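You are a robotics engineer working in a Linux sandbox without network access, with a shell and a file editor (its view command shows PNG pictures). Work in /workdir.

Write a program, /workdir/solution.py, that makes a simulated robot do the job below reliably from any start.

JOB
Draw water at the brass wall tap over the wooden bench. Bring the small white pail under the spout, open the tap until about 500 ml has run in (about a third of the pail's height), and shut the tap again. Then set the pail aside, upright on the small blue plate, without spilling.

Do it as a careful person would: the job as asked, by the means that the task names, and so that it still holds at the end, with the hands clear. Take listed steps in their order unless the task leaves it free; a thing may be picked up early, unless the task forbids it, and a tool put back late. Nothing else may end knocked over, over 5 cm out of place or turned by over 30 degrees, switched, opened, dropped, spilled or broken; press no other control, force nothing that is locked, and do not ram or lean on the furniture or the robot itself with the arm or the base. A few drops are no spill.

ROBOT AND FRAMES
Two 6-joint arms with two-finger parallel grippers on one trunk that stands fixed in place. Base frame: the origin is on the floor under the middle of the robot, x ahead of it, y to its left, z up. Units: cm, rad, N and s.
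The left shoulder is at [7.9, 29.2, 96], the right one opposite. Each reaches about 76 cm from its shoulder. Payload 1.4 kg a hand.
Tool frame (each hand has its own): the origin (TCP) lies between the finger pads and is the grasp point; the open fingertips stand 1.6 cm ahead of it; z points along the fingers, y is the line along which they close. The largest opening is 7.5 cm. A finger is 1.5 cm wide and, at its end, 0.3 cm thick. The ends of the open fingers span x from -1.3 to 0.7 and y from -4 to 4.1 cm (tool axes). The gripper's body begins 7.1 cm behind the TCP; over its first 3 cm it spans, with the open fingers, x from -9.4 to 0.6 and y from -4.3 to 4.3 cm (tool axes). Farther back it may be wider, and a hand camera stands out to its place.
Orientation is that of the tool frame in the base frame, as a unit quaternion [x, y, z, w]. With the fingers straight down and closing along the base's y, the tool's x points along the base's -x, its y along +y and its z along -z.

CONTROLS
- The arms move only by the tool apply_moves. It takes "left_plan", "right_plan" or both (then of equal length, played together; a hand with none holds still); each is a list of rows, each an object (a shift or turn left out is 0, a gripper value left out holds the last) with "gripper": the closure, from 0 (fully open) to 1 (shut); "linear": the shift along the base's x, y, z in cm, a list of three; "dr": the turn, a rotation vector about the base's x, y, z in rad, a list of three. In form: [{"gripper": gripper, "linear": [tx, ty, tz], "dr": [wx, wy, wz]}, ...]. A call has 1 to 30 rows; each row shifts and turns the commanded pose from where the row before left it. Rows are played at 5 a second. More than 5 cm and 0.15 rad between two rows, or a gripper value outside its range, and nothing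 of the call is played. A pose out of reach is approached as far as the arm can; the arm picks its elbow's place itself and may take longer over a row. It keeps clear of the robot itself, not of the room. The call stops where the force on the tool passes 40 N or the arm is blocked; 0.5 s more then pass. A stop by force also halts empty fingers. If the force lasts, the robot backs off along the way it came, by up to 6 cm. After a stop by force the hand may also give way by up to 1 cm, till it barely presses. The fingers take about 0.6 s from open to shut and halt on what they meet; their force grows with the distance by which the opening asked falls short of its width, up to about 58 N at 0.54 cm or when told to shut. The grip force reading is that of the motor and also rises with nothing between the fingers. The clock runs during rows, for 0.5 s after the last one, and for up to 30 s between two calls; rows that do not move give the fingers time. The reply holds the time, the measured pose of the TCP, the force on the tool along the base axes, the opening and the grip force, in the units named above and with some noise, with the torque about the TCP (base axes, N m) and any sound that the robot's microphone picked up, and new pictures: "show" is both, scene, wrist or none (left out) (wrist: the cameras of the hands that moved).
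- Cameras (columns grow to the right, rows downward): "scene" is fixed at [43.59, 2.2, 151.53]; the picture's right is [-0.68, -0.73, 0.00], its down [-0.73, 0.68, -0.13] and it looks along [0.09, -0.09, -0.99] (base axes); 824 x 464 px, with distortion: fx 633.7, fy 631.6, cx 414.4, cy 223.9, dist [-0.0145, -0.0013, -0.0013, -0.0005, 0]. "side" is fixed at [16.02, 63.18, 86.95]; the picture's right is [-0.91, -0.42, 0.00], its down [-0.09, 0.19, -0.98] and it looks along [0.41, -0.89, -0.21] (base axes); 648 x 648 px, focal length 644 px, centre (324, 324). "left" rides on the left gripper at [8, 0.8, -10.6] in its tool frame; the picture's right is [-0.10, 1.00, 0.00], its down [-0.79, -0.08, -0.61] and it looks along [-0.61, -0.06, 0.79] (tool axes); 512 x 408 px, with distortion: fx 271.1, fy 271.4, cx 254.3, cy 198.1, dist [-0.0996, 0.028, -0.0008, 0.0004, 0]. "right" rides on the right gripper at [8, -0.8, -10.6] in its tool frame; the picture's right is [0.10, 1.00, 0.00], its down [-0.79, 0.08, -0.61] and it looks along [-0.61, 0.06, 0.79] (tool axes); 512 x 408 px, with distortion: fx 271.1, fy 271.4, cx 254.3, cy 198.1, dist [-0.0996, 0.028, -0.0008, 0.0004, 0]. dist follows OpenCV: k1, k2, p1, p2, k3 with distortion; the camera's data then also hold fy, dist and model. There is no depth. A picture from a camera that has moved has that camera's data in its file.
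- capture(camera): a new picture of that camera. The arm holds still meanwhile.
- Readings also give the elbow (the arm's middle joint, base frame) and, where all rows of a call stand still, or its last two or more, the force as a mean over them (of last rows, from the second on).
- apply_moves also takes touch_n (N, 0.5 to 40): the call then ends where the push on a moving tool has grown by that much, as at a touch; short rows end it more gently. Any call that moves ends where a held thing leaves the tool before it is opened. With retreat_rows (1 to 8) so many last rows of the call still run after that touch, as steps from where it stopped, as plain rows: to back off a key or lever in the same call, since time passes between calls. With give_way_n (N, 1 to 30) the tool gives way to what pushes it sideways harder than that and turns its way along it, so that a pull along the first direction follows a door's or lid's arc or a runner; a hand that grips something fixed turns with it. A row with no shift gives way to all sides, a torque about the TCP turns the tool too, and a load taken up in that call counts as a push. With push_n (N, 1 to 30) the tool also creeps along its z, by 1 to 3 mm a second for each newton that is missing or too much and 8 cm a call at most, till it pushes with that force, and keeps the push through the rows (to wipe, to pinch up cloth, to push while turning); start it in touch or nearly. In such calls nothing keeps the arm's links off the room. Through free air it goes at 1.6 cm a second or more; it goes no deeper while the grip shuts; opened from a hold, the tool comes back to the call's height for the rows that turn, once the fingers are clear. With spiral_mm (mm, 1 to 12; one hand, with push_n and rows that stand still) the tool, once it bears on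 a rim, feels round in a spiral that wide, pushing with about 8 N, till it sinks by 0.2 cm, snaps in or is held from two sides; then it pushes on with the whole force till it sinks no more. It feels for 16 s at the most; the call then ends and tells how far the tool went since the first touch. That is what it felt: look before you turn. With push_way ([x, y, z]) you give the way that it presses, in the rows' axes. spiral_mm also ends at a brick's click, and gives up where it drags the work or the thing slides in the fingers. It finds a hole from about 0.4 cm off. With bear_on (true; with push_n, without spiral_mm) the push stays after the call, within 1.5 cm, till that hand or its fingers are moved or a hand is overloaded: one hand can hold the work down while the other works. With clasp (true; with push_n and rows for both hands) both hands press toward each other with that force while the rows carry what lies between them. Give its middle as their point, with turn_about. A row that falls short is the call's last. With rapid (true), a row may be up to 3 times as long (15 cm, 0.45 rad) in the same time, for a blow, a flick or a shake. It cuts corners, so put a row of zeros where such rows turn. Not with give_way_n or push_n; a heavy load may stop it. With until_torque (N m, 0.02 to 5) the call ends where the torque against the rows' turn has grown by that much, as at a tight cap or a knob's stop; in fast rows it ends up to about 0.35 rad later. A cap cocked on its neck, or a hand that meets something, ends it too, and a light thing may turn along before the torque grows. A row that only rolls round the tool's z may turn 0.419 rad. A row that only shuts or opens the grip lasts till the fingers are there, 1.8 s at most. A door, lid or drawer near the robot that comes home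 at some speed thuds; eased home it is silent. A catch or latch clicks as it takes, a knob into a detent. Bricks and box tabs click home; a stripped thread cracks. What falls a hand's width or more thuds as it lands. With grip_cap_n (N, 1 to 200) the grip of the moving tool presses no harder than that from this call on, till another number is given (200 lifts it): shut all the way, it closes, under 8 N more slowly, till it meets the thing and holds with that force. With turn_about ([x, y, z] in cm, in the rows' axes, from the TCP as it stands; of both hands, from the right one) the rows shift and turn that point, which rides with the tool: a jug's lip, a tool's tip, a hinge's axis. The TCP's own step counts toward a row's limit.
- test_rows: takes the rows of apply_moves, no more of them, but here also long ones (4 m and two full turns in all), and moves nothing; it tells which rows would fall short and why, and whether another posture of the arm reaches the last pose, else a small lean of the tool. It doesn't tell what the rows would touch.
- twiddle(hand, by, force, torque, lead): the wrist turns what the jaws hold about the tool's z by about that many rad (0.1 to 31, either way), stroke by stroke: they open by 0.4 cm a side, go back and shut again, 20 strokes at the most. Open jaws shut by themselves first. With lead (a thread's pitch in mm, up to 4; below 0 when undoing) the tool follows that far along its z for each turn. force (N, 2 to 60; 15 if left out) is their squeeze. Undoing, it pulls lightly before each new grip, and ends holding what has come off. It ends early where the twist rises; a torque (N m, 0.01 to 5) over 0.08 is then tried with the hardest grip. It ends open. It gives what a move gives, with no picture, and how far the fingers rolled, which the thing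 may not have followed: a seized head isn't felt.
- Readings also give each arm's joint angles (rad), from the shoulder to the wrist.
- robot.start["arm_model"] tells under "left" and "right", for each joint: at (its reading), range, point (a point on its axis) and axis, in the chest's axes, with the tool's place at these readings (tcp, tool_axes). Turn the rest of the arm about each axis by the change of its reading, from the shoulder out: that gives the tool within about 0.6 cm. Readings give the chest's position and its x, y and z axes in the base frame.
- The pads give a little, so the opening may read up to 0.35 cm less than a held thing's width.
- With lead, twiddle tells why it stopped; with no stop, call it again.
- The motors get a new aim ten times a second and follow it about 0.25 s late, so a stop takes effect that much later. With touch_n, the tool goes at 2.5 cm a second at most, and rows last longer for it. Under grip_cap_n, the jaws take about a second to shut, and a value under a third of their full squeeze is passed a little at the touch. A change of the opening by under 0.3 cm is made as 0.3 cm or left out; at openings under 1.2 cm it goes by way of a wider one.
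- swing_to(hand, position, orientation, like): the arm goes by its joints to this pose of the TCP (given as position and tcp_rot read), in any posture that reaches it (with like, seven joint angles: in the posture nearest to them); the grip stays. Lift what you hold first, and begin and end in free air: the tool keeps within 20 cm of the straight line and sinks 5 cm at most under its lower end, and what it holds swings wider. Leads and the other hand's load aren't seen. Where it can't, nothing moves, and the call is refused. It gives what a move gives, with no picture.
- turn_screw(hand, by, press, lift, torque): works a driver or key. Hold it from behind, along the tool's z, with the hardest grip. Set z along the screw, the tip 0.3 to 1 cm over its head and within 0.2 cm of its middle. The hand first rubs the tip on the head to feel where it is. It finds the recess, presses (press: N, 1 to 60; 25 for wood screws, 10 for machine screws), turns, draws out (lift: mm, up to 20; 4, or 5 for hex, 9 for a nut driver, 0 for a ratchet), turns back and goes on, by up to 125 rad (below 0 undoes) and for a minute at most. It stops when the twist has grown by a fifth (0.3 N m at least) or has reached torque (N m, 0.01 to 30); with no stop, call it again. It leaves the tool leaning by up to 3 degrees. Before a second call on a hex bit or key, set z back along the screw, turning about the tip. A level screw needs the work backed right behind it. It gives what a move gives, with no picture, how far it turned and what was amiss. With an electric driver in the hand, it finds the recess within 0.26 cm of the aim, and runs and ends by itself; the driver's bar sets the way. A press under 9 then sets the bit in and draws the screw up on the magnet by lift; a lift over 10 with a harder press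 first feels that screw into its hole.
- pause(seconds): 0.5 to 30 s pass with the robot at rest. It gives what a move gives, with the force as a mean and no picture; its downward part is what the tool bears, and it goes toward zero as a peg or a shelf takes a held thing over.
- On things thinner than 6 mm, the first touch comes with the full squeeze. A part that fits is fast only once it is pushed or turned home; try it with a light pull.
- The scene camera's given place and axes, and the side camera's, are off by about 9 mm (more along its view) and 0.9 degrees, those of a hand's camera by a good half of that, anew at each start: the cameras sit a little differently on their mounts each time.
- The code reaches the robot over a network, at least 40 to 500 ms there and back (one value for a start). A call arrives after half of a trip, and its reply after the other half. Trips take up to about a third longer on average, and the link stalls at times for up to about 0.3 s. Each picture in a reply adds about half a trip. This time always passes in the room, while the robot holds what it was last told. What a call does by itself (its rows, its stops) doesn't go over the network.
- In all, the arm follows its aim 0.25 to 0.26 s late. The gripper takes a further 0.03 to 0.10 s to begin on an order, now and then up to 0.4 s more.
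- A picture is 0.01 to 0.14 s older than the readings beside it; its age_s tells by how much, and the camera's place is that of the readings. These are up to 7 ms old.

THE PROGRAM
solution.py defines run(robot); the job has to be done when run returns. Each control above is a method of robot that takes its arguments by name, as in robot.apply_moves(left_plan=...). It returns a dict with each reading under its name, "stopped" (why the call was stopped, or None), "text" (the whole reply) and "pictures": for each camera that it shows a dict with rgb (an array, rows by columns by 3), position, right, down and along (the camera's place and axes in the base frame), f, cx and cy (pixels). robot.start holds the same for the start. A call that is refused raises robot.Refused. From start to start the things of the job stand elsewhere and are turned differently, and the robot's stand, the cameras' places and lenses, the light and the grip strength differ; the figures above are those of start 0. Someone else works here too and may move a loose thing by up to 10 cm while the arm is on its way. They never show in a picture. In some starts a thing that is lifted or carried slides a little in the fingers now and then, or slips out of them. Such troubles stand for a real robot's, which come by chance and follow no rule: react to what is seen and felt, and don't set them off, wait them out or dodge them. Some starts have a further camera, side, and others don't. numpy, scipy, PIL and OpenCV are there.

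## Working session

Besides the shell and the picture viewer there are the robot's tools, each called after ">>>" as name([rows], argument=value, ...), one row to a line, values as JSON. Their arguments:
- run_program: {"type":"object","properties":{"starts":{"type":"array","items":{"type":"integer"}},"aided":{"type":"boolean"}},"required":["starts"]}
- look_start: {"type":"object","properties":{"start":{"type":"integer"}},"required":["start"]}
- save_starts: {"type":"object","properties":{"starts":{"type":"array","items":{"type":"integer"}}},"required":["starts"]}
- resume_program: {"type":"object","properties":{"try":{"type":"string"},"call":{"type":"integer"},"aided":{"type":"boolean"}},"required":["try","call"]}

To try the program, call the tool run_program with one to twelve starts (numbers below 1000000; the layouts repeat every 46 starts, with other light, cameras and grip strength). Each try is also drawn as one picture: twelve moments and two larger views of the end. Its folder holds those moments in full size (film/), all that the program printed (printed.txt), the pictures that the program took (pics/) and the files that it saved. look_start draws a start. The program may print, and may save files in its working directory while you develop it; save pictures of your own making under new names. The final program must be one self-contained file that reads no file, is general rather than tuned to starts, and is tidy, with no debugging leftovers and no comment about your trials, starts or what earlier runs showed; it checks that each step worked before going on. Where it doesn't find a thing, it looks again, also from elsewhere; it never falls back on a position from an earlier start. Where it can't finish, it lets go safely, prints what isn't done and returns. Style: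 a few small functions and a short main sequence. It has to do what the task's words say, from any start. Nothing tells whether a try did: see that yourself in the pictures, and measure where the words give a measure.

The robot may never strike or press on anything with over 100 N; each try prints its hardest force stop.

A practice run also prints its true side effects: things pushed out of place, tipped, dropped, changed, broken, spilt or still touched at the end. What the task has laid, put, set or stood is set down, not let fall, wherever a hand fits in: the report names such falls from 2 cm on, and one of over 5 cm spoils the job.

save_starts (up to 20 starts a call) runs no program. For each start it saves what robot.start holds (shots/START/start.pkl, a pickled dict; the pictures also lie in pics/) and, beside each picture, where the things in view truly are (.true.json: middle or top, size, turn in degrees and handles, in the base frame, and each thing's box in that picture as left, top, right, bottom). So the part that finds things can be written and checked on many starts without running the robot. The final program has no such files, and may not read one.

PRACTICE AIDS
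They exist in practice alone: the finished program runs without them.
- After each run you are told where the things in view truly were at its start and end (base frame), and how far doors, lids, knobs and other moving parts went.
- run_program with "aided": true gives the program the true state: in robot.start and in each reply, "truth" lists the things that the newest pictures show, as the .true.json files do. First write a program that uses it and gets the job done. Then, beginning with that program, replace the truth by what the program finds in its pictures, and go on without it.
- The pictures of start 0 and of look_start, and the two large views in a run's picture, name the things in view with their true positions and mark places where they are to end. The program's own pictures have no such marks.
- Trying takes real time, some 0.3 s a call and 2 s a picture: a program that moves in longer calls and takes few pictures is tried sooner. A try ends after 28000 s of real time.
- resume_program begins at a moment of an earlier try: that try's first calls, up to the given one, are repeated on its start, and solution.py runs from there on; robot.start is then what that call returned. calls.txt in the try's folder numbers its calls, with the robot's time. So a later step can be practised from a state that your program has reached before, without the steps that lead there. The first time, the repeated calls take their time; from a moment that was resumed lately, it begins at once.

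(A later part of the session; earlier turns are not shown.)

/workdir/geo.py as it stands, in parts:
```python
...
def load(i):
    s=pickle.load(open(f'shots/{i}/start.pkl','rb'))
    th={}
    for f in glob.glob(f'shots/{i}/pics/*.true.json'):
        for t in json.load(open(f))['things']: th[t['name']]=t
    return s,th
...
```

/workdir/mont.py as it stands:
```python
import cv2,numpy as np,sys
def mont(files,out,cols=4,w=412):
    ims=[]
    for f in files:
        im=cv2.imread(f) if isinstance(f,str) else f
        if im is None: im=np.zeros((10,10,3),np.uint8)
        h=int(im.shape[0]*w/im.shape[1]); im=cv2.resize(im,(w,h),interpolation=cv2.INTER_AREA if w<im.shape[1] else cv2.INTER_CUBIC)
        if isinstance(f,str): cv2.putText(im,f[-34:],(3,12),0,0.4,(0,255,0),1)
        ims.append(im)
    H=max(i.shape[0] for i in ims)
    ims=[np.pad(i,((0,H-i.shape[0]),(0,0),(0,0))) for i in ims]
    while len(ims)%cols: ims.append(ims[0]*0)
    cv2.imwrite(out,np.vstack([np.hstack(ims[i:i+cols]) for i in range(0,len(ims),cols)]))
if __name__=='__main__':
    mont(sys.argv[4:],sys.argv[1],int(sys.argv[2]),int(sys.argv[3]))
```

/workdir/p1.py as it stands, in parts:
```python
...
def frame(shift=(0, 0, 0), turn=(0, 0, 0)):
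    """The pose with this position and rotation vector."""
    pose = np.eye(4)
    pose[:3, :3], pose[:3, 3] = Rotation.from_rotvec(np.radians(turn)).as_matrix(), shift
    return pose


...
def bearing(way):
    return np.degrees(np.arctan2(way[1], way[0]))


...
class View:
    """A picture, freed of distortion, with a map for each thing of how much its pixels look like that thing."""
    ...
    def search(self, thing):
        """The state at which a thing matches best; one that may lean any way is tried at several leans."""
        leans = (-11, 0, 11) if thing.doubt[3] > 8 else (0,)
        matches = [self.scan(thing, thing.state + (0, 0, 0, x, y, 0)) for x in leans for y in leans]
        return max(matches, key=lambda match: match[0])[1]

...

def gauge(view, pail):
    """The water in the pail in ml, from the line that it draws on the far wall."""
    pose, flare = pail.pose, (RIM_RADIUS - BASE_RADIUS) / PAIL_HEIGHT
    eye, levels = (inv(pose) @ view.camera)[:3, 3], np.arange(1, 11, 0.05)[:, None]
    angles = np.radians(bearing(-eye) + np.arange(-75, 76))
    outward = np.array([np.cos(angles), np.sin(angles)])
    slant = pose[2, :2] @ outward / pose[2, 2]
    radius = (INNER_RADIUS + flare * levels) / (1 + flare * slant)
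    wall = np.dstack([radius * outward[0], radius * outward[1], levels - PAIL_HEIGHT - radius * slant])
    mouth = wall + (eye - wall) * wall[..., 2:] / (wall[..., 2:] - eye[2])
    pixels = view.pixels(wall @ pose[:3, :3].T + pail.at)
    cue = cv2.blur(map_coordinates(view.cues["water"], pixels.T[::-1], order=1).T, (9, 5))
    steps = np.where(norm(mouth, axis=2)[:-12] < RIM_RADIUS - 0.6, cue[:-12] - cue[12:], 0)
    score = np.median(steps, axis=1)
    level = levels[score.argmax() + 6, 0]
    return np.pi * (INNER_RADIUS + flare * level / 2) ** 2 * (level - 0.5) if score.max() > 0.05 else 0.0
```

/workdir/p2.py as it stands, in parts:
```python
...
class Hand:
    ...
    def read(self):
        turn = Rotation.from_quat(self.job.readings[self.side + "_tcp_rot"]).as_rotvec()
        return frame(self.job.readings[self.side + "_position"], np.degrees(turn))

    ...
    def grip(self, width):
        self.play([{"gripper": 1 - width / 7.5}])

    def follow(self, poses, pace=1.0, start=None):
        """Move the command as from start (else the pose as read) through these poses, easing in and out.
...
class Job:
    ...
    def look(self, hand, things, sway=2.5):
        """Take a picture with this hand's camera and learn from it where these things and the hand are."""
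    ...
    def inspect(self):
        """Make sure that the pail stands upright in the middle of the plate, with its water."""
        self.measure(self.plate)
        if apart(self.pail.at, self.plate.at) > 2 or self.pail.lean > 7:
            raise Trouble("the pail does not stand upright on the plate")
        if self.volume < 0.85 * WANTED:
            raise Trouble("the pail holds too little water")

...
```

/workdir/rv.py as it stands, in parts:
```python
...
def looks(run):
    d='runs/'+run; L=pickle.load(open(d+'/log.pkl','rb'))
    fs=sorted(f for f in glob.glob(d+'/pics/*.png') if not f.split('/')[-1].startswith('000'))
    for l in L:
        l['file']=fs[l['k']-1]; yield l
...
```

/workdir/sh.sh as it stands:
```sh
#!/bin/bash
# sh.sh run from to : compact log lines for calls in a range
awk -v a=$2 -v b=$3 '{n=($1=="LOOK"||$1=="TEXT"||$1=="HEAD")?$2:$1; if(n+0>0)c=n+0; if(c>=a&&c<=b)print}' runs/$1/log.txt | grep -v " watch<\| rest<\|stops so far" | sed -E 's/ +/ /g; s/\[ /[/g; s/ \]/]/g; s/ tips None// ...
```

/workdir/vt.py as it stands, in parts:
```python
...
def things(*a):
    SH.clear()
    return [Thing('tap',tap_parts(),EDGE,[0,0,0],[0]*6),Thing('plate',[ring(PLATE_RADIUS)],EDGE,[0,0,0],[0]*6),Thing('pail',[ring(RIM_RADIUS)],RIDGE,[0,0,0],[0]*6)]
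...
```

View /workdir/v/a.png

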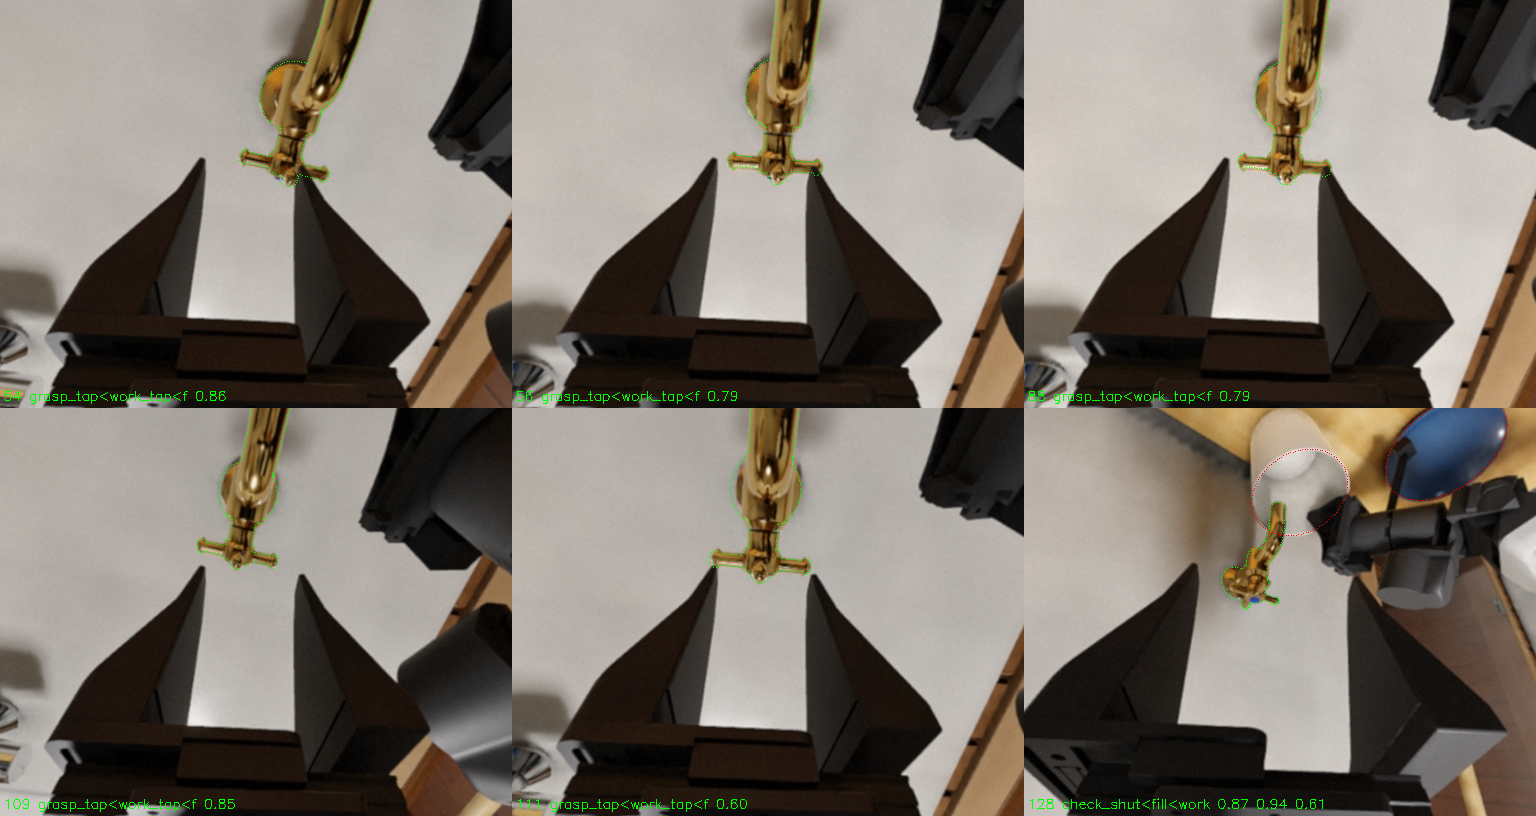

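```bash
cd /workdir; ./sh.sh 052_start5029 135 215 230 | grep -v "^ head\|let_go\|grip 4.5\|grip 7.5"; python mont.py v/a.png 3 512 runs/052_start5029/pics/{306,309,311}_right.png runs/051_start5025/pics/$(ls runs/051_start5025/pics | grep png | tail -1) runs/051_start5033/pics/$(ls runs/051_start5033/pics | grep png | tail -1) runs/051_start5029/pics/$(ls runs/051_start5029/pics | grep png | tail -1)
```

```text
 135 r grip 0 -> 1.08 50.8
 136 r t219.8 work_tap<check_shut<fi to [63.15 1.31 78.72] err [0. 0. 0.] [0.1 0. -0.1] F [-4.8, -2.6, 2.9] w 1.08 el 1.459 ht 6/81 lag [-0. -0.4 -0.7 -0.8 0.8 -0.2] 
 137 r t221.2 work_tap<check_shut<fi to [63.24 3.2 78.72] err [-0.32 -0.95 -0.48] [-2.8 1.6 -0.9] F [-13.6, -11.6, 8.5] w 1.08 el 1.264 ht -7/79 lag [0.3 0.6 -0.2 2.2 -0.6 0.6] 
 138 r t222.4 work_tap<check_shut<fi to [63.19 1.77 78.72] err [-0.08 -0.05 -0.2] [-1.8 -0.1 -0.7] F [2.5, 3.8, 0.3] w 1.01 el 1.347 ht -2/81 lag [0.1 -0.3 -0.5 1.3 1. 0.3] 
LOOK 143 right t230.8 check_shut<fill<work {'tap': 0.88, 'plate': 0.95, 'pail': 0.58} fix [-2.26 -0.72 -1.82] [-4.19 10.42 2.58]
LEVEL head 3.1
LOOK 145 right t233.7 measure<fill<work {'tap': 0.73, 'plate': 1.0, 'pail': 0.71} fix [-4. -0.95 -0.29] [-5.75 9.57 2.49]
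LEVEL 16.4 s, timed 380, gauge 0 lean 13.7 off 23.5
LOOK 147 right t236.7 measure<fill<work {'tap': 0.57, 'plate': 0.55, 'pail': 0.71} fix [-4.85 0.74 0.73] [-8.18 7.62 2.59]
LEVEL 16.4 s, timed 380, gauge 0 lean 18.4 off 22.0
LOOK 149 right t240.3 measure<fill<work {'tap': 0.72, 'plate': 0.75, 'pail': 0.62} fix [-0.52 -1.57 -2.78] [-2.75 10.91 2.32]
LEVEL 16.4 s, timed 380, gauge 0 lean 11.7 off 24.9
The water line is unclear; going by the time that the tap ran.
 151 r t245.0 grasp_tap<work_tap<fil to [54.31 2.72 77.78] err [-0.16 -0.21 0.7] [0.2 -0.3 0.1] F [-4.2, -5.8, 5.6] w 4.5 el 1.723 ht -2/83 lag [-0.1 0.1 -0.1 -0.2 0. -0.1] 
LOOK 152 right t245.8 grasp_tap<work_tap<fill<work {'tap': 0.83} fix [0.99 -0.78 -3.59] [-8.32 9.45 3.93] tips [0.79 -0.17 -1.]
 153 r t247.4 grasp_tap<work_tap<fil to [58.98 1.85 78.39] err [-0.39 0.24 0.41] [-0.2 -0.7 0.3] F [-4.3, -2.2, 1.6] w 4.5 el 1.566 ht -3/82 lag [0.3 -0.2 -0.6 -0.1 0.9 -0.4] 
LOOK 154 right t248.2 grasp_tap<work_tap<fill<work {'tap': 0.55} fix [0.87 -0.43 -3.8] [-7.65 9.17 4.76] tips [0.79 -0.2 -0.94]
 155 r t250.1 grasp_tap<work_tap<fil to [62.58 1.9 78.22] err [0.13 0.05 0.02] [0.1 -0. -0.2] F [-5.8, -4.1, 3.9] w 4.5 el 1.351 ht -3/81 lag [0.1 -0.2 -0.6 -0.2 0.9 -0.2] 
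 156 r grip 0 -> 1.04 51.0
 157 r t253.5 work_tap<fill<work to [63.17 0.01 78.22] err [0.32 -0.2 0.32] [0.5 -0.5 -1.7] F [-11.0, -3.7, 7.5] w 1.04 el 1.562 ht 26/82 lag [-0.2 0.2 -0.9 -1. 1.1 2.2] 
 160 r t259.1 work_tap<fill<work to [62.77 3.29 78.22] err [-0.02 -0.9 -0.47] [-3.2 1.9 0.] F [-8.4, -8.1, 5.5] w 1.15 el 1.192 ht -10/80 lag [0.1 0.9 -0.1 3.2 -1.1 0.5] 
 161 r t260.3 work_tap<fill<work to [62.75 1.86 78.22] err [0.16 -0.02 -0.28] [-1.3 -0. 0.1] F [2.3, 3.2, 0.2] w 1.08 el 1.297 ht -6/81 lag [-0.1 -0. -0.3 1.2 0.8 0.3] 
LOOK 167 right t269.9 check_shut<fill<work {'tap': 0.87, 'plate': 0.95, 'pail': 0.69} fix [-2.3 -0.74 -1.75] [-4.24 10.41 2.55]
LEVEL head 4.1
 169 r t274.6 grasp_tap<work_tap<che to [56.08 0.25 78.15] err [0.13 -0.27 0.04] [0.1 1.2 0.2] F [-2.9, -3.6, 3.6] w 4.46 el 1.773 ht 2/82 lag [-0.1 0.1 -0.3 -0.1 -0.4 -0.2] 
LOOK 170 right t275.4 grasp_tap<work_tap<check_shut< {'tap': 0.88} fix [0.55 -0.21 -4.15] [-8.57 7.98 1.1]
 171 r t276.8 grasp_tap<work_tap<che to [59.44 0.69 78.87] err [-0.15 0.3 0.4] [0.1 -1.2 -0.2] F [-3.9, -2.7, 3.3] w 4.46 el 1.648 ht 4/81 lag [0.1 -0.2 -0.7 -0.2 0.9 -0.] 
LOOK 172 right t277.6 grasp_tap<work_tap<check_shut< {'tap': 0.6} fix [0.27 0.07 -4.35] [-8.46 7.57 1.39] tips [0.8 -0.24 -0.99]
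 173 r t279.5 grasp_tap<work_tap<che to [63.25 1.17 78.76] err [-0.02 -0.01 0.06] [0.2 0.2 -0.1] F [-4.8, -3.5, 3.0] w 4.46 el 1.442 ht 4/80 lag [0.1 -0.2 -0.7 -0.4 0.7 0.1] 
 174 r grip 0 -> 1.08 51.0
 175 r t281.7 work_tap<check_shut<fi to [63.18 1.43 78.71] err [0. 0. -0.01] [0.1 0.1 -0.1] F [-4.1, -1.8, 1.4] w 1.08 el 1.438 ht 5/80 lag [0.1 -0.4 -0.6 -0.9 0.4 -0.5] 
 176 r t283.1 work_tap<check_shut<fi to [63.27 3.24 78.71] err [-0.25 -0.97 -0.44] [-3.1 1.7 -1.] F [-8.5, -6.4, 5.8] w 1.08 el 1.255 ht -7/78 lag [0.4 0.5 -0.2 2.4 -1. 0.4] 
 177 r t284.3 work_tap<check_shut<fi to [63.22 1.8 78.71] err [0. -0.06 -0.25] [-2.1 -0. -0.8] F [2.1, 3.1, 0.9] w 1.01 el 1.339 ht -2/80 lag [0.1 -0.4 -0.4 1.4 0.6 0.3] 
LOOK 183 right t293.7 check_shut<fill<work {'tap': 0.88, 'plate': 0.94, 'pail': 0.69} fix [-2.16 -0.71 -1.88] [-4.16 10.45 2.58]
LEVEL head 4.7
 185 r t298.4 grasp_tap<work_tap<che to [55.9 0.19 78.13] err [0.04 -0.16 0.03] [0.1 0.9 0.2] F [-1.9, -1.6, 3.5] w 4.5 el 1.787 ht 3/82 lag [-0. 0.1 -0.2 -0.2 -0.3 -0.1] 
LOOK 186 right t299.2 grasp_tap<work_tap<check_shut< {'tap': 0.87} fix [0.61 -0.22 -4.11] [-8.54 8.22 1.24] tips [0.79 -0.19 -0.95]
 187 r t300.6 grasp_tap<work_tap<che to [59.37 0.64 78.83] err [-0.15 0.28 0.37] [-0.1 -0.9 0.] F [-4.5, -2.9, 3.0] w 4.5 el 1.656 ht 4/82 lag [0.1 -0.2 -0.6 -0.1 0.6 -0.2] 
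LOOK 188 right t301.4 grasp_tap<work_tap<check_shut< {'tap': 0.59} fix [0.35 0.06 -4.34] [-8.35 7.71 1.43] tips [0.76 -0.2 -0.92]
 189 r t303.3 grasp_tap<work_tap<che to [63.16 1.13 78.75] err [-0.02 -0. 0.02] [0. -0.4 -0.1] F [-5.0, -3.7, 3.8] w 4.5 el 1.454 ht 5/81 lag [0.1 -0.2 -0.7 -0.2 1. 0.] 
 190 r grip 0 -> 1.12 51.1
 191 r t305.5 work_tap<check_shut<fi to [63.03 1.4 78.6] err [0. 0. 0.] [0. -0.2 -0.] F [-4.5, -2.1, 2.6] w 1.12 el 1.452 ht 6/80 lag [0.3 -0.4 -0.5 -0.7 0.6 -0.7] 
 192 r t306.9 work_tap<check_shut<fi to [63.12 3.25 78.6] err [-0.16 -1.14 -0.46] [-3. 1.5 -1.6] F [-8.0, -5.1, 4.4] w 1.12 el 1.258 ht -7/79 lag [0.4 0.7 -0. 2.4 -0.9 0.8] 
 193 r t308.1 work_tap<check_shut<fi to [63.07 1.81 78.6] err [-0.01 -0.09 -0.29] [-2.1 0.1 -1.2] F [1.1, 3.1, 0.2] w 1.04 el 1.342 ht -2/80 lag [0.3 -0.3 -0.2 1.5 0.4 0.4] 
LOOK 198 right t316.3 check_shut<fill<work {'tap': 0.87, 'plate': 0.95, 'pail': 0.71} fix [-2.26 -0.75 -1.79] [-4.24 10.41 2.58]
LEVEL head 4.1
 200 r t321.1 grasp_tap<work_tap<che to [56.03 0.3 78.15] err [0.2 -0.04 -0.08] [-0. 0.7 0.3] F [-0.8, -0.4, 2.3] w 4.5 el 1.759 ht 2/82 lag [-0.1 0. -0.2 -0.3 -0.1 -0.1] 
LOOK 201 right t321.9 grasp_tap<work_tap<check_shut< {'tap': 0.88} fix [0.51 -0.22 -4.23] [-8.71 7.71 1.19] tips [0.79 -0.18 -0.96]
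 202 r t323.2 grasp_tap<work_tap<che to [59.53 0.69 78.95] err [-0.08 0.24 0.53] [-0.1 -1. -0.3] F [-4.1, -2.5, 2.7] w 4.5 el 1.642 ht 3/81 lag [-0. -0.2 -0.7 -0.2 0.8 0.2] 
LOOK 203 right t324.0 grasp_tap<work_tap<check_shut< {'tap': 0.56} fix [0.21 0.01 -4.34] [-8.39 7.48 1.45] tips [0.8 -0.18 -0.98]
 204 r t325.8 grasp_tap<work_tap<che to [63.28 1.23 78.75] err [-0.02 0.05 -0.1] [0.3 0.1 -0.3] F [-4.6, -2.4, 2.4] w 4.5 el 1.431 ht 4/80 lag [-0. -0.3 -0.6 -0.5 0.8 0.3] 
 205 r grip 0 -> 1.04 50.5
 206 r t327.8 work_tap<check_shut<fi to [63.29 1.43 78.67] err [0. 0. -0.01] [0. 0. -0.] F [-4.1, -1.3, 2.2] w 1.04 el 1.428 ht 5/80 lag [-0. -0.4 -0.6 -0.9 0.5 0.1] 
 207 r t329.2 work_tap<check_shut<fi to [63.36 3.22 78.67] err [-0.27 -1. -0.45] [-3. 1.3 0.2] F [-10.7, -9.0, 6.4] w 1.08 el 1.262 ht -6/79 lag [0.2 0.6 -0.2 2.2 -0.7 -0.2] 
 208 r t330.4 work_tap<check_shut<fi to [63.32 1.79 78.67] err [-0.04 -0.07 -0.2] [-1.9 -0.4 -0.] F [5.3, 5.5, 0.2] w 1.04 el 1.342 ht -2/80 lag [-0. -0.4 -0.4 1. 1. 0.1] 
Setback: the tap did not shut.
LOOK 213 right t338.6 check_shut<secure<work {'tap': 0.88, 'plate': 0.94, 'pail': 0.69} fix [-2.18 -0.71 -1.86] [-4.24 10.41 2.56]
LEVEL head 3.8
 214 l t340.9 bear<hold<carry to [66.96 7.2 61.63] err [-1.48 0.66 -2.72] [1.6 3.7 -0.1] F [2.4, -0.8, -5.6] w 0.79 el 1.058 ht -19/70 lag [2.6 -1.1 4.3 -3.8 -7.4 -0.5] 
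 215 l t342.3 hold to [65. 8.36 58.64] err [0.38 -0.08 0.6] [-0.5 -1.6 -0.3] F [8.6, -2.4, -12.4] w 0.79 el 1.094 ht -17/69 lag [2.3 -1. 3.7 -3.1 -6. -0.5] 
```

View /workdir/v/a.png

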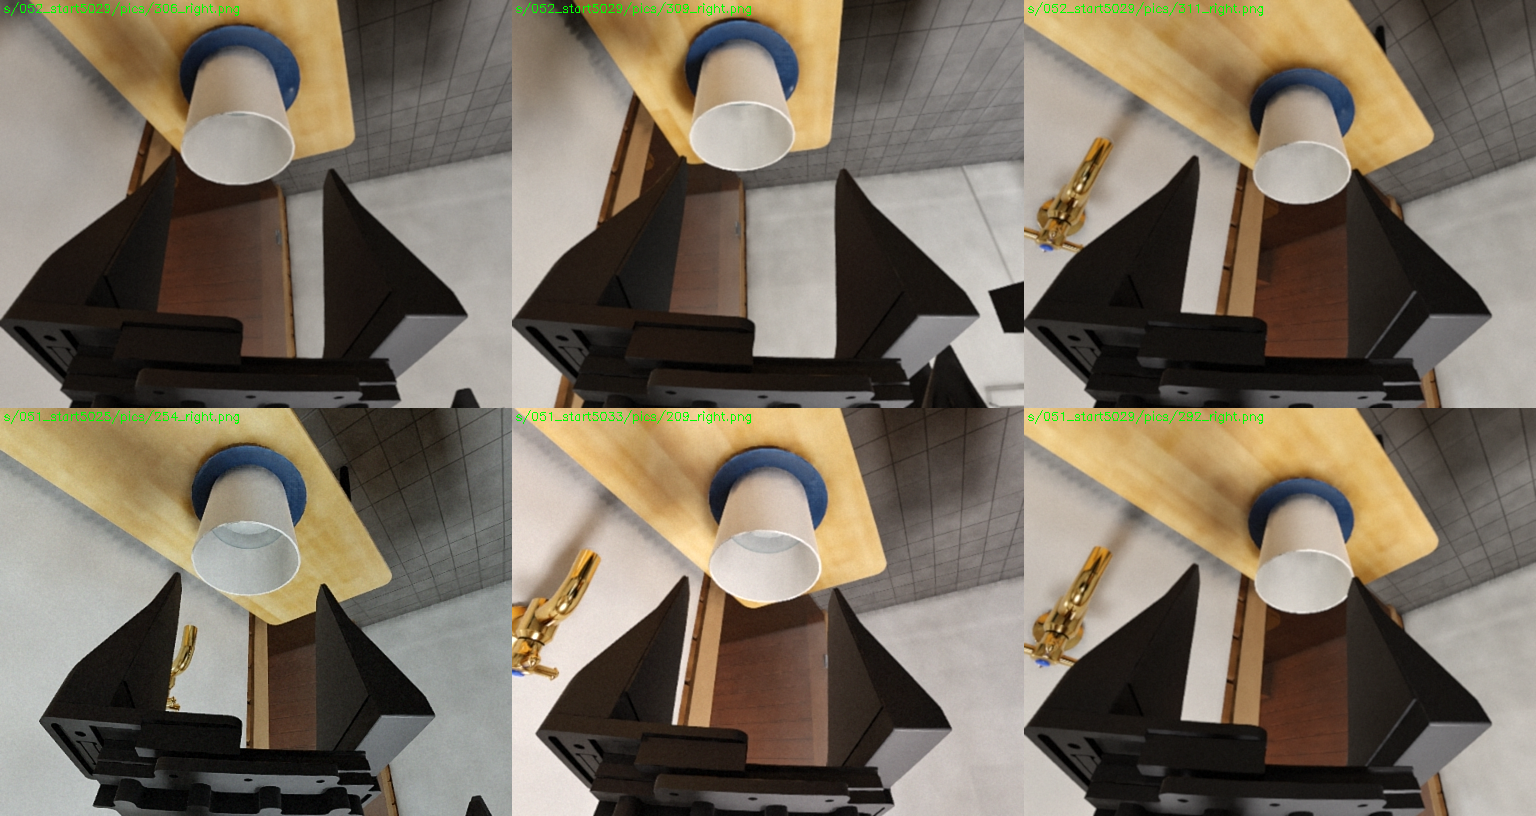

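```bash
cd /workdir; cat > st_tap.py <<'E'
import glob,re,numpy as np
np.set_printoptions(precision=2,suppress=True,linewidth=200)
for f in sorted(glob.glob('runs/04[5-8]*/log.txt')+glob.glob('runs/05[02]*/log.txt')):
    L=open(f).read().split('\n')
    lk=[l for l in L if l.startswith('LOOK') and 'grasp_tap<work_tap<fill' in l]
    if not lk: continue
    tips=['-' if 'None' in l else '+' for l in lk]
    tv=[np.array(re.search(r'tips \[(.*)\]',l).group(1).split(),float) for l in lk if 'None' not in l]
    m=re.search(r'fix \[(.*?)\] \[(.*?)\]',lk[1]); sh=[re.search(r"'tap': ([0-9.]+)",l).group(1) for l in lk]
    ws=[]; errs=[]
    for i,l in enumerate(L):
        if ' r grip 0 ' in l and 'grasp_tap<work_tap<fil' in L[i-1]:
            ws.append(l.split()[5]); n=L[i+1] if 'TEXT' not in L[i+1] else L[i+2]
            errs.append(re.search(r'err \[(.*?)\]',n).group(1).split()[1])
    print(f.split('/')[1].ljust(18),''.join(tips).ljust(8),np.median(tv,0) if tv else None,np.array(m.group(1).split(),float),np.array(m.group(2).split(),float).round(0),sh[:2],ws,errs)
E
python st_tap.py; cat vt.py | head -40; ls
```

```text
045_start11        ++++     [ 0.2  -0.22 -0.45] [ 0.18 -1.13 -0.08] [-2. -0. -3.] ['0.68', '0.6'] ['1.02', '1.02'] ['-0.19', '-0.21']
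045_start12        ++++     [ 0.03 -0.15 -0.57] [ 1.24 -1.16  0.95] [ 2. -3. -2.] ['0.72', '0.59'] ['1.01', '1.04'] ['0.04', '0.16']
045_start13        ++++     [ 0.04 -0.03  0.32] [ 1.06 -0.96  0.39] [-3. -1.  1.] ['0.83', '0.61'] ['1.02', '1.02'] ['0.15', '0.09']
045_start15        -+---    [-0.19 -0.02 -0.3 ] [ 3.11 -0.81 -4.47] [-9.  8.  1.] ['0.87', '0.78'] ['1.0', '1.0'] ['-0.27', '-0.25']
045_start20        ++++     [-0.04  0.41 -0.11] [ 0.19 -0.59  0.97] [-6. -3. -0.] ['0.84', '0.66'] ['1.04', '1.0'] ['-0.03', '-0.11']
045_start22        ++++     [-0.42 -0.54 -0.34] [ 0.73 -2.14  1.02] [-4. -3.  1.] ['0.82', '0.67'] ['1.01', '1.01'] ['0.03', '0.19']
045_start23        ++++     [-0.08 -0.21  0.31] [ 0.63 -1.38  2.13] [ 3. -4.  1.] ['0.74', '0.66'] ['1.01', '1.04'] ['0.21', '0.29']
045_start41        ++++     [-0.64  0.24  1.12] [ 0.78  0.68 -1.35] [-3.  0. -1.] ['0.84', '0.76'] ['1.01', '1.02'] ['0.03', '0.']
045_start6         ++++     [-0.25  0.57  0.04] [ 0.73 -0.11 -0.34] [-4. -2. -1.] ['0.88', '0.67'] ['1.01', '1.01'] ['-0.02', '-0.07']
045_start7         ++++     [0.1  0.27 0.14] [ 1.12 -0.49 -0.36] [-3. -0. -1.] ['0.79', '0.65'] ['1.01', '1.01'] ['-0.04', '-0.07']
045_start8         ++++     [-0.19 -0.01  0.71] [ 1.03 -1.11  0.38] [ 2.  0. -0.] ['0.76', '0.63'] ['1.01', '1.01'] ['0.09', '-0.04']
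045_start9         ++++     [-0.21 -0.11  0.37] [ 1.79 -1.   -0.38] [-1.  0. -2.] ['0.81', '0.6'] ['1.01', '1.03'] ['-0.04', '0.04']
046_start15        -+-+     [-0.2  -0.01 -0.3 ] [ 2.54 -0.81 -4.41] [-9.  8.  1.] ['0.86', '0.79'] ['1.0', '1.0'] ['-0.3', '-0.27']
046_start20        ++++     [-0.04  0.44 -0.12] [ 0.27 -0.36  0.92] [-5. -3. -0.] ['0.84', '0.63'] ['1.0', '1.0'] ['-0.08', '-0.1']
046_start25        ++++     [-0.24 -0.16 -0.64] [ 1.81 -2.    0.08] [ 2. -0. -0.] ['0.81', '0.64'] ['1.01', '0.99'] ['0.05', '0.08']
046_start26        ++++     [-0.51 -0.69  0.61] [ 1.93 -1.46 -0.01] [ 3. -1. -2.] ['0.8', '0.71'] ['1.01', '1.01'] ['0.22', '0.18']
046_start27        ++++     [-0.58 -0.38 -0.23] [ 1.08 -1.4   0.02] [-3. -1. -3.] ['0.82', '0.67'] ['1.02', '1.01'] ['-0.08', '-0.06']
046_start32        ++++     [-0.34  0.02  0.39] [ 0.41 -0.21  1.6 ] [-1. -4. -1.] ['0.83', '0.68'] ['1.01', '1.01'] ['0.07', '0.14']
046_start37        ++++     [ 0.03 -0.23 -0.61] [ 0.18 -0.99  0.67] [-2. -1. -1.] ['0.76', '0.57'] ['1.02', '1.02'] ['-0.13', '-0.03']
046_start38        ++++     [-0.16 -0.04  0.08] [ 1.15 -1.    1.45] [ 4. -3. -3.] ['0.73', '0.66'] ['1.02', '1.0'] ['0.11', '0.14']
046_start39        ++++     [-0.94 -0.3  -0.32] [ 1.57 -0.73 -0.17] [-4.  0. -1.] ['0.85', '0.78'] ['1.01', '1.01'] ['-0.17', '-0.09']
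046_start40        ++++     [-0.21  0.34 -0.31] [ 0.65 -0.7   0.28] [-2. -2. -3.] ['0.74', '0.66'] ['1.0', '1.0'] ['-0.22', '-0.2']
046_start42        ++++     [ 0.23 -0.32 -0.4 ] [ 1.26 -1.89 -0.47] [-3. -0. -2.] ['0.79', '0.53'] ['1.02', '1.01'] ['-0.23', '-0.08']
046_start43        ++++     [ 0.41 -0.14 -0.1 ] [ 1.25 -1.61 -0.98] [-4.  1. -2.] ['0.83', '0.58'] ['1.01', '1.02'] ['-0.3', '-0.28']
047_start12        ++++     [ 0.04 -0.15 -0.57] [ 1.55 -1.59  0.89] [ 2. -4. -2.] ['0.67', '0.59'] ['1.01', '1.01'] ['0.02', '0.03']
047_start15        ---+     [-0.21 -0.05 -0.26] [ 1.53 -0.44 -4.79] [-9.  8.  1.] ['0.87', '0.83'] ['1.0', '1.0'] ['-0.36', '-0.24']
047_start23        ++++     [-0.08 -0.22  0.28] [ 0.67 -1.57  1.92] [ 3. -5.  1.] ['0.67', '0.62'] ['1.04', '1.01'] ['0.29', '0.26']
047_start26        ++++     [-0.54 -0.69  0.63] [ 2.07 -1.49  0.  ] [ 3. -1. -2.] ['0.8', '0.67'] ['1.01', '1.01'] ['0.12', '0.24']
047_start32        ++++     [-0.34  0.03  0.4 ] [ 0.43 -0.16  1.58] [-1. -4. -1.] ['0.83', '0.7'] ['1.01', '1.01'] ['0.06', '0.07']
047_start39        ++++     [-0.95 -0.29 -0.31] [ 1.75 -0.7  -0.19] [-4. -0. -1.] ['0.85', '0.76'] ['1.01', '1.01'] ['-0.19', '-0.1']
047_start41        ++++     [-0.67  0.24  1.18] [ 0.87  0.75 -1.29] [-3.  1. -1.] ['0.83', '0.77'] ['1.01', '1.01'] ['-0.07', '-0.02']
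047_start43        ++++     [ 0.41 -0.13 -0.1 ] [ 1.5  -1.47 -0.95] [-4.  1. -2.] ['0.84', '0.56'] ['1.01', '1.01'] ['-0.18', '-0.27']
047_start6         ++++     [-0.27  0.56  0.07] [ 0.86 -0.34 -0.32] [-4. -2. -1.] ['0.88', '0.67'] ['1.01', '1.01'] ['-0.08', '-0.12']
047_start8         ++++     [-0.25 -0.03  0.75] [ 1.4  -1.06  0.27] [ 0. -1. -3.] ['0.71', '0.72'] ['1.01', '1.01'] ['-0.05', '-0.05']
047_start9         ++++     [-0.23 -0.09  0.41] [ 1.83 -1.36 -0.39] [-1.  0. -2.] ['0.84', '0.61'] ['1.03', '1.01'] ['-0.09', '-0.09']
048_start105       ++++     [-0.2  -0.63 -0.34] [ 1.39 -1.51  0.44] [-3. -1.  1.] ['0.78', '0.65'] ['1.01', '1.01'] ['0.07', '0.05']
048_start12        ++++     [ 0.04 -0.17 -0.58] [ 1.48 -1.65  0.87] [ 2. -4. -2.] ['0.69', '0.57'] ['1.01', '1.01'] ['0.04', '0.01']
048_start13        ++++     [ 0.04 -0.01  0.3 ] [ 1.17 -1.18  0.38] [-3. -1.  0.] ['0.85', '0.61'] ['1.02', '1.02'] ['-0.07', '0.02']
048_start15        -+-+     [-0.21 -0.03 -0.28] [ 2.67 -0.74 -4.37] [-9.  8.  1.] ['0.87', '0.73'] ['1.0', '1.0'] ['-0.36', '-0.28']
048_start16        ++++     [ 0.76  0.06 -0.88] [ 0.91 -1.93 -0.15] [-3. -1. -0.] ['0.77', '0.57'] ['1.01', '1.01'] ['0.03', '-0.03']
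048_start21        ++++     [-0.37  0.03  0.23] [ 1.48 -1.08  0.91] [-2. -2. -1.] ['0.81', '0.66'] ['1.01', '1.01'] ['-0.03', '0.07']
048_start31        ++++     [ 0.82 -0.68 -0.87] [ 0.45 -2.53  0.34] [-1. -3.  0.] ['0.56', '0.56'] ['1.01', '1.01'] ['0.15', '0.09']
048_start4         ++++     [-0.77 -0.46 -0.05] [ 1.13 -1.39  0.75] [ 3. -4. -3.] ['0.71', '0.71'] ['1.0', '1.0'] ['0.03', '0.18']
048_start44        ++++     [ 0.29  0.15 -0.4 ] [ 2.   -2.05 -0.24] [-1. -1. -1.] ['0.84', '0.6'] ['1.01', '1.01'] ['-0.05', '-0.09']
048_start59        ++++     [ 0.25 -0.23 -0.33] [ 1.09 -1.37  0.39] [-4. -2.  1.] ['0.77', '0.57'] ['1.01', '1.01'] ['0.04', '0.08']
048_start67        ++++     [ 0.52  0.17 -0.93] [ 0.63 -1.67  0.81] [-2. -3. -2.] ['0.67', '0.6'] ['1.02', '1.02'] ['-0.07', '-0.08']
048_start90        ++++     [-1.09  0.32  0.57] [ 2.19 -1.1  -0.22] [-1. -0. -1.] ['0.85', '0.8'] ['1.01', '1.04'] ['0.09', '0.12']
050_start13        ++++     [ 0.03 -0.02  0.34] [ 1.41 -1.02  0.44] [-3. -1.  0.] ['0.84', '0.64'] ['1.02', '1.02'] ['-0.06', '0.']
050_start146       ++++     [-0.39 -0.39  0.58] [ 1.7  -1.62  0.19] [ 1. -1. -3.] ['0.72', '0.67'] ['1.02', '1.02'] ['0.04', '0.02']
050_start15        -+-+     [-0.19 -0.01 -0.3 ] [ 2.54 -0.86 -4.42] [-9.  8.  1.] ['0.89', '0.79'] ['1.0', '1.0'] ['-0.35', '-0.31']
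050_start157       ++++     [ 0.39 -0.2  -0.88] [ 0.37 -1.77  0.69] [-1. -3. -0.] ['0.68', '0.58'] ['1.01', '1.01'] ['0.09', '0.03']
050_start168       --++     [-0.45 -0.29 -0.13] [ 2.12 -1.97 -1.13] [-4.  1. -0.] ['0.87', '0.79'] ['1.01', '1.01'] ['-0.22', '-0.11']
050_start179       ++++     [ 0.22 -0.25 -0.38] [ 1.31 -2.33 -1.19] [-3.  1. -2.] ['0.89', '0.6'] ['1.03', '1.03'] ['-0.24', '-0.22']
050_start190       ++++     [-0.15 -0.16 -0.12] [ 1.46 -1.65 -0.24] [-4. -1. -1.] ['0.88', '0.58'] ['1.01', '1.01'] ['-0.15', '-0.11']
050_start201       ++++     [ 0.32  0.54 -0.64] [ 0.93 -0.25 -0.22] [-4. -1.  1.] ['0.86', '0.59'] ['1.03', '1.01'] ['0.02', '0.']
050_start21        ++++     [-0.36 -0.01  0.2 ] [ 1.37 -1.06  0.9 ] [-2. -2. -1.] ['0.82', '0.69'] ['1.01', '1.01'] ['0.02', '0.06']
050_start212       ++++     [-0.16 -0.24  0.11] [ 0.5  -0.98  1.3 ] [-0. -3. -2.] ['0.67', '0.6'] ['1.01', '1.01'] ['-0.03', '-0.03']
050_start223       ++++     [ 0.03 -0.23 -0.15] [ 1.3  -1.14 -0.34] [-5. -1. -1.] ['0.79', '0.58'] ['1.01', '1.01'] ['-0.03', '-0.01']
050_start3         ++++     [-0.35 -0.5  -0.8 ] [-0.05 -2.2   0.8 ] [-2. -2. -1.] ['0.67', '0.66'] ['1.01', '1.01'] ['-0.01', '0.02']
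052_start5029      ----++++ [ 0.79 -0.17 -0.97] [ 1.31 -0.15 -3.86] [-9.  8.  1.] ['0.86', '0.79'] ['0.97', '0.97', '1.01', '1.04'] ['0.17', '0.08', '0.61', '-0.2']
import sys,time,p1; from p1 import *; from geo import pic,load; from mont import mont
np.set_printoptions(precision=2,suppress=True,linewidth=170)
SH={}
_fit=p1.fit
def _f(view,camera,things,*a):
    out=_fit(view,camera,things,*a); SH[things[-1].name]=round(out[1],2); view.shares=dict(SH); return out
p1.fit=_f
def cam(p):
    C=np.eye(4); C[:3,:3]=Rotation.from_matrix(np.array([p['right'],p['down'],p['along']]).T).as_matrix(); C[:3,3]=p['position']; return C
def things(*a):
    SH.clear()
    return [Thing('tap',tap_parts(),EDGE,[0,0,0],[0]*6),Thing('plate',[ring(PLATE_RADIUS)],EDGE,[0,0,0],[0]*6),Thing('pail',[ring(RIM_RADIUS)],RIDGE,[0,0,0],[0]*6)]
def drawn(p,v,seen,z=1):
    K=np.r_[np.c_[np.diag(v.focal),v.centre],[[0,0,1]]]
    im=cv2.undistort(p['rgb'][:,:,::-1].copy(),K,np.array(p['dist'],float)); im=cv2.resize(im,None,fx=z,fy=z,interpolation=cv2.INTER_CUBIC)
    for t in seen:
        P,n=v.outline(t,t.state)
        for u in (v.pixels(t.place(P,t.state))+.5)*z: 
            if 0<=u[0]<im.shape[1] and 0<=u[1]<im.shape[0]: im[int(u[1]),int(u[0])]=(0,0,255) if t.name!='tap' else (0,255,0)
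    return im
Ds.pkl
L.pkl
be.py
be2.py
be3.py
cal.py
clr.py
cue.py
dbg.py
dbg_v47.py
drop.py
eh.py
ev.py
ev2.py
exp1.py
exphead.py
fault.py
final_v50.py
fx.py
fx2.py
geo.py
ha.py
kin.py
lagq.py
lay.py
lay2.py
mech.py
mont.py
p1.py
p1_old.py
p1_v44.py
p1_v47.py
p1_v49.py
p2.py
p2_old.py
p2_v31.py
p2_v37.py
p2_v43.py
p2_v44.py
p2_v47.py
p2_v49.py
pics
plan.py
plan2.py
plan3.py
reach.py
reach2.py
reg.py
reg1.txt
runs
rv.py
sh.sh
shots
slide.py
sol_032.py
sol_037.py
sol_dev.py
solution.py
solution_dev_v50.py
st_tap.py
start0
t.py
tapfit.py
tr.py
v
vt.py
warm.py
wg.py
wg2.py
wl.py
z1.py
```

```bash
cd /workdir; cat > exp_swing.py <<'E'

import pickle
np.set_printoptions(precision=2, suppress=True, linewidth=200)
def run(robot):
    L = [l for l in pickle.load(open('/workdir/runs/052_start5029/log.pkl', 'rb')) if l['n'] <= NLOOK][-1]
    job = Job(robot); hand = job.right
    job.tap.state = L['post'][0].copy(); job.tap.doubt[:2] = 0.01
    hand.tips = [L['tips']]
    # true tool pose at that look
    import glob, json
    hand.fix = FIX
    held = hand.read(); axis = (held @ inv(held @ hand.fix) @ frame(job.tap.at))[:3, 3]
    swing = lambda to: frame(axis, (0, 0, to)) @ frame(-axis) @ held
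    prev = 0; fix0 = hand.fix.copy()
    for to in (0, 10, 20, 32, 40, 20, 0):
        hand.follow([swing(to)], start=swing(prev)); prev = to
        r = job.readings
        job.tap.state[5] = to; job.tap.doubt[5] = 10
        hand.fix = fix0
        v = job.look(hand, [job.tap], 2.5)
        tr = {t['name']: t for t in job.readings.get('truth') or []}.get('tap head', {})
        T = hand.read() @ hand.fix
        print(to, 'true', tr.get('now'), 'fit %.1f' % job.tap.state[5], bool(v.seen), 'read', hand.read()[:3, 3] - held[:3, 3], 'tcp-tap', T[:3, 3] - job.tap.at, 'bear %.1f' % bearing(job.tap.at - T[:3, 3]), 'head %.1f' % bearing(T[:2, 2]), 'w', hand.width, 'F', r['right_ft_force'])
    hand.follow([frame((0, 1.2, 0)) @ swing(-6)], start=swing(0)); hand.grip(4.5)
E
python - <<'E'
import pickle,numpy as np,sys
sys.path.insert(0,'/workdir')
from rv import *
L=list(looks('052_start5029'))
l=[x for x in L if x['n']==154][0]; nx=[x for x in L if x['n']==167][0]
p=pic(l['file']); mount=frame(-l['tips'])@inv(l['read'])@cam(p)
fix=inv(l['read'])@l['camera']@inv(mount)
open('/workdir/exp_head.py','w').write('NLOOK=154\nFIX=np.array(%r)\n'%fix.tolist())
print(fix)
E
cat p1.py p2.py exp_head.py exp_swing.py > solution.py
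```

```text
[[ 0.98  0.15  0.16  3.54]
 [-0.15  0.99  0.03 -0.9 ]
 [-0.16 -0.05  0.99  1.43]
 [ 0.    0.    0.    1.  ]]
```

>>> resume_program(try="052_start5029", call=156, aided=true)

```text
start 5029: the program ran to its end; ended at 271 s after 16 calls; force stops 0; side effects: small berry pail is still touched; picture: runs/053_start5029/film.png
truly, at the start (base frame, cm): small berry pail middle [46.4, -11.5, 52.0], turned 22.0 degrees; side plate middle [50.6, 23.8, 46.2], turned 70.0 degrees; shower flow control middle [68.9, -22.5, 104.0], turned to 0.0 degrees (shut 0.0, open 90.0); tap head middle [69.1, 0.0, 73.5], turned to 0.0 degrees (shut 0.0, open 85.0)
truly, at the end (base frame, cm): small berry pail middle [63.4, 1.8, 53.0], turned 48.0 degrees; side plate middle [50.6, 23.8, 46.2], turned 70.0 degrees; tap head middle [69.1, 0.0, 73.5], turned to -0.0 degrees (shut 0.0, open 85.0); dining bench middle [54.0, -4.3, 22.5], turned -90.0 degrees; shower flow control middle [68.9, -22.5, 104.0], turned to 0.0 degrees (shut 0.0, open 90.0)
truly, parts that move: shower flow control turns from 0 (shut) to 90 (open) degrees: 0 at the start, 0 to 0 on the way, 0 at the end; tap head turns from 0 (shut) to 85 (open) degrees: 0 at the start, 0 to 31.6 on the way, -0 at the end; shower heat control turns from 0 (shut) to 180 (open) degrees: 0 at the start, 0 to 0 on the way, 0 at the end
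0 true -0.0 fit 10.8 True read [0. 0. 0.] tcp-tap [-3.41 -0.09  0.2 ] bear 1.6 head -0.7 w 1.04 F [-7.5, -4.4, 4.7]
10 true 3.0 fit -0.1 True read [ 0.13 -0.43  0.22] tcp-tap [-3.97 -0.14 -0.14] bear 2.0 head 3.3 w 1.04 F [-0.6, 4.2, 0.5]
20 true 11.8 fit 6.3 True read [ 0.34 -1.14  0.37] tcp-tap [-3.86 -0.69 -0.02] bear 10.1 head 13.1 w 1.04 F [-7.1, -0.3, 3.4]
32 true 23.7 fit 16.7 True read [ 0.77 -1.98  0.35] tcp-tap [-3.62 -1.45 -0.1 ] bear 21.8 head 26.6 w 1.04 F [-5.2, -1.1, 2.6]
40 true 31.6 fit 25.2 True read [ 1.17 -2.5   0.19] tcp-tap [-3.41 -1.9  -0.03] bear 29.2 head 34.6 w 1.04 F [-7.8, -3.5, 3.8]
20 true 20.2 fit 11.8 True read [ 0.42 -1.24  0.29] tcp-tap [-3.6  -1.07 -0.14] bear 16.5 head 16.9 w 1.04 F [-6.3, -6.1, 3.7]
0 true 1.1 fit -2.1 True read [ 0.03  0.06 -0.1 ] tcp-tap [-3.7   0.06 -0.17] bear -0.9 head -3.1 w 1.04 F [-9.1, -6.1, 5.1]
```

```bash
cd /workdir; cp final_v50.py solution.py; python - <<'E'
import glob,re,numpy as np
R=[]
for f in sorted(glob.glob('runs/04*/log.txt')+glob.glob('runs/050*/log.txt')):
    for l in open(f):
        m=re.match(r'LEVEL ([0-9.]+) s, timed (\d+), gauge (\d+) lean ([0-9.]+) off ([0-9.]+)',l)
        if m: R.append((f.split('/')[1],*map(float,m.groups())))
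print(len(R))
A=np.array([r[1:] for r in R])
for lo,hi in ((0,200),(200,350),(350,700)):
    k=(A[:,1]>=lo)&(A[:,1]<hi)
    if k.any():
        r=A[k,2]/A[k,1]; print(lo,hi,k.sum(),'zeros',(r==0).sum(),np.percentile(r[r>0],[0,2,10,50,90,98,100]).round(2) if (r>0).any() else '')
for r in R:
    if abs(r[3]-r[2])>(0.1+r[4]/60)*r[2]: print(r)
H=[float(l.split()[2]) for f in glob.glob('runs/04*/log.txt')+glob.glob('runs/050*/log.txt') for l in open(f) if l.startswith('LEVEL head')]
print(len(H),np.percentile(H,[0,2,10,50,90,98,100]))
E
```

```text
102
200 350 36 zeros 0 [0.94 0.95 0.97 1.03 1.1  1.15 1.19]
350 700 66 zeros 0 [0.89 0.92 0.94 0.99 1.04 1.08 1.09]
234 [-6.9   -4.034 -1.87   0.     1.8    5.502  7.7  ]
```

```bash
cd /workdir; cat > gs.py <<'E'
import sys,glob; from rv import *
import p1,inspect
src=inspect.getsource(p1.gauge).replace("return np.pi","return score.max(), np.pi").replace("def gauge","def gauge2").replace(" if score.max() > 0.05 else 0.0","")
exec(src,p1.__dict__)
for d in sorted(glob.glob('runs/04[6-8]*/log.pkl')+glob.glob('runs/05[02]*/log.pkl')):
    run=d.split('/')[1]; o=[]
    try:
      for l in looks(run):
        if not l['who'].startswith('measure'): continue
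        p=pic(l['file']); v=View(p,l['camera']); t=things()[2]; t.state=l['post'][2]
        o.append('%.2f/%.0f'%p1.gauge2(v,t))
    except Exception as e: o.append(str(e)[:30])
    print(run,*o)
E
python gs.py
```

```text
046_start15 0.12/276 0.09/490 0.09/479
046_start20 0.11/287 0.09/484 0.12/512
046_start25 0.12/261 0.15/468
046_start26 0.09/308 0.08/468 0.10/484
046_start27 0.07/344 0.07/495 0.09/545
046_start32 0.08/329 0.09/479 0.12/506
046_start37 0.11/302 0.09/501 0.13/501
046_start38 0.11/297 0.11/512 0.13/506
046_start39 0.12/292 0.09/506 0.12/506
046_start40 0.10/334 0.07/529 0.11/529
046_start42 0.10/302 0.08/484 0.12/495
046_start43 0.12/282 0.10/490 0.12/506
047_start12 0.13/282 0.15/501
047_start13
047_start15 0.11/266 0.09/484
047_start23 0.09/282 0.08/452 0.12/446
047_start26 0.09/287 0.11/490
047_start32 0.11/282 0.09/490 0.12/501
047_start39 0.12/271 0.09/501 0.13/501
047_start41 0.09/308 0.08/523 0.10/523
047_start43 0.11/287 0.09/484 0.12/501
047_start6 0.12/282 0.10/501 0.12/518
047_start8 0.11/297 0.10/506 0.13/529
047_start9 0.12/329 0.14/518
048_start105 0.09/287 0.09/479 0.12/490
048_start12 0.12/308 0.11/479 0.16/501
048_start13 0.13/276 0.16/490
048_start15 0.11/276 0.09/468 0.08/473
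048_start16 0.11/308 0.07/506 0.12/506
048_start21 0.11/297
048_start31 0.10/302 0.07/506 0.12/490
048_start4 0.08/287 0.07/495 0.11/506
048_start44 0.09/292 0.08/506 0.11/506
048_start59 0.11/271 0.10/468 0.14/495
048_start67 0.11/292 0.14/501
048_start90 0.11/276 0.08/512 0.12/518
050_start13 0.13/282 0.11/473 0.15/484
050_start146 0.10/323 0.07/545 0.11/529
050_start15 0.11/287 0.09/484 0.08/462
050_start157 0.10/271 0.08/479 0.13/495
050_start168 0.08/344 0.08/529 0.10/545
050_start179 0.11/297 0.07/446 0.12/490
050_start190 0.12/318 0.08/518 0.14/506
050_start201 0.11/297 0.08/501 0.11/501
050_start21 0.12/302 0.13/506
050_start212 0.10/287 0.09/479 0.12/501
050_start223 0.09/329 0.07/495 0.11/534
050_start3 0.09/292 0.08/490 0.11/501
052_start5029 0.04/150 0.03/81 0.03/251 0.04/150 0.02/96 0.03/195 0.03/81 0.01/81 0.04/271 0.01/1123 0.01/334 0.01/430
```

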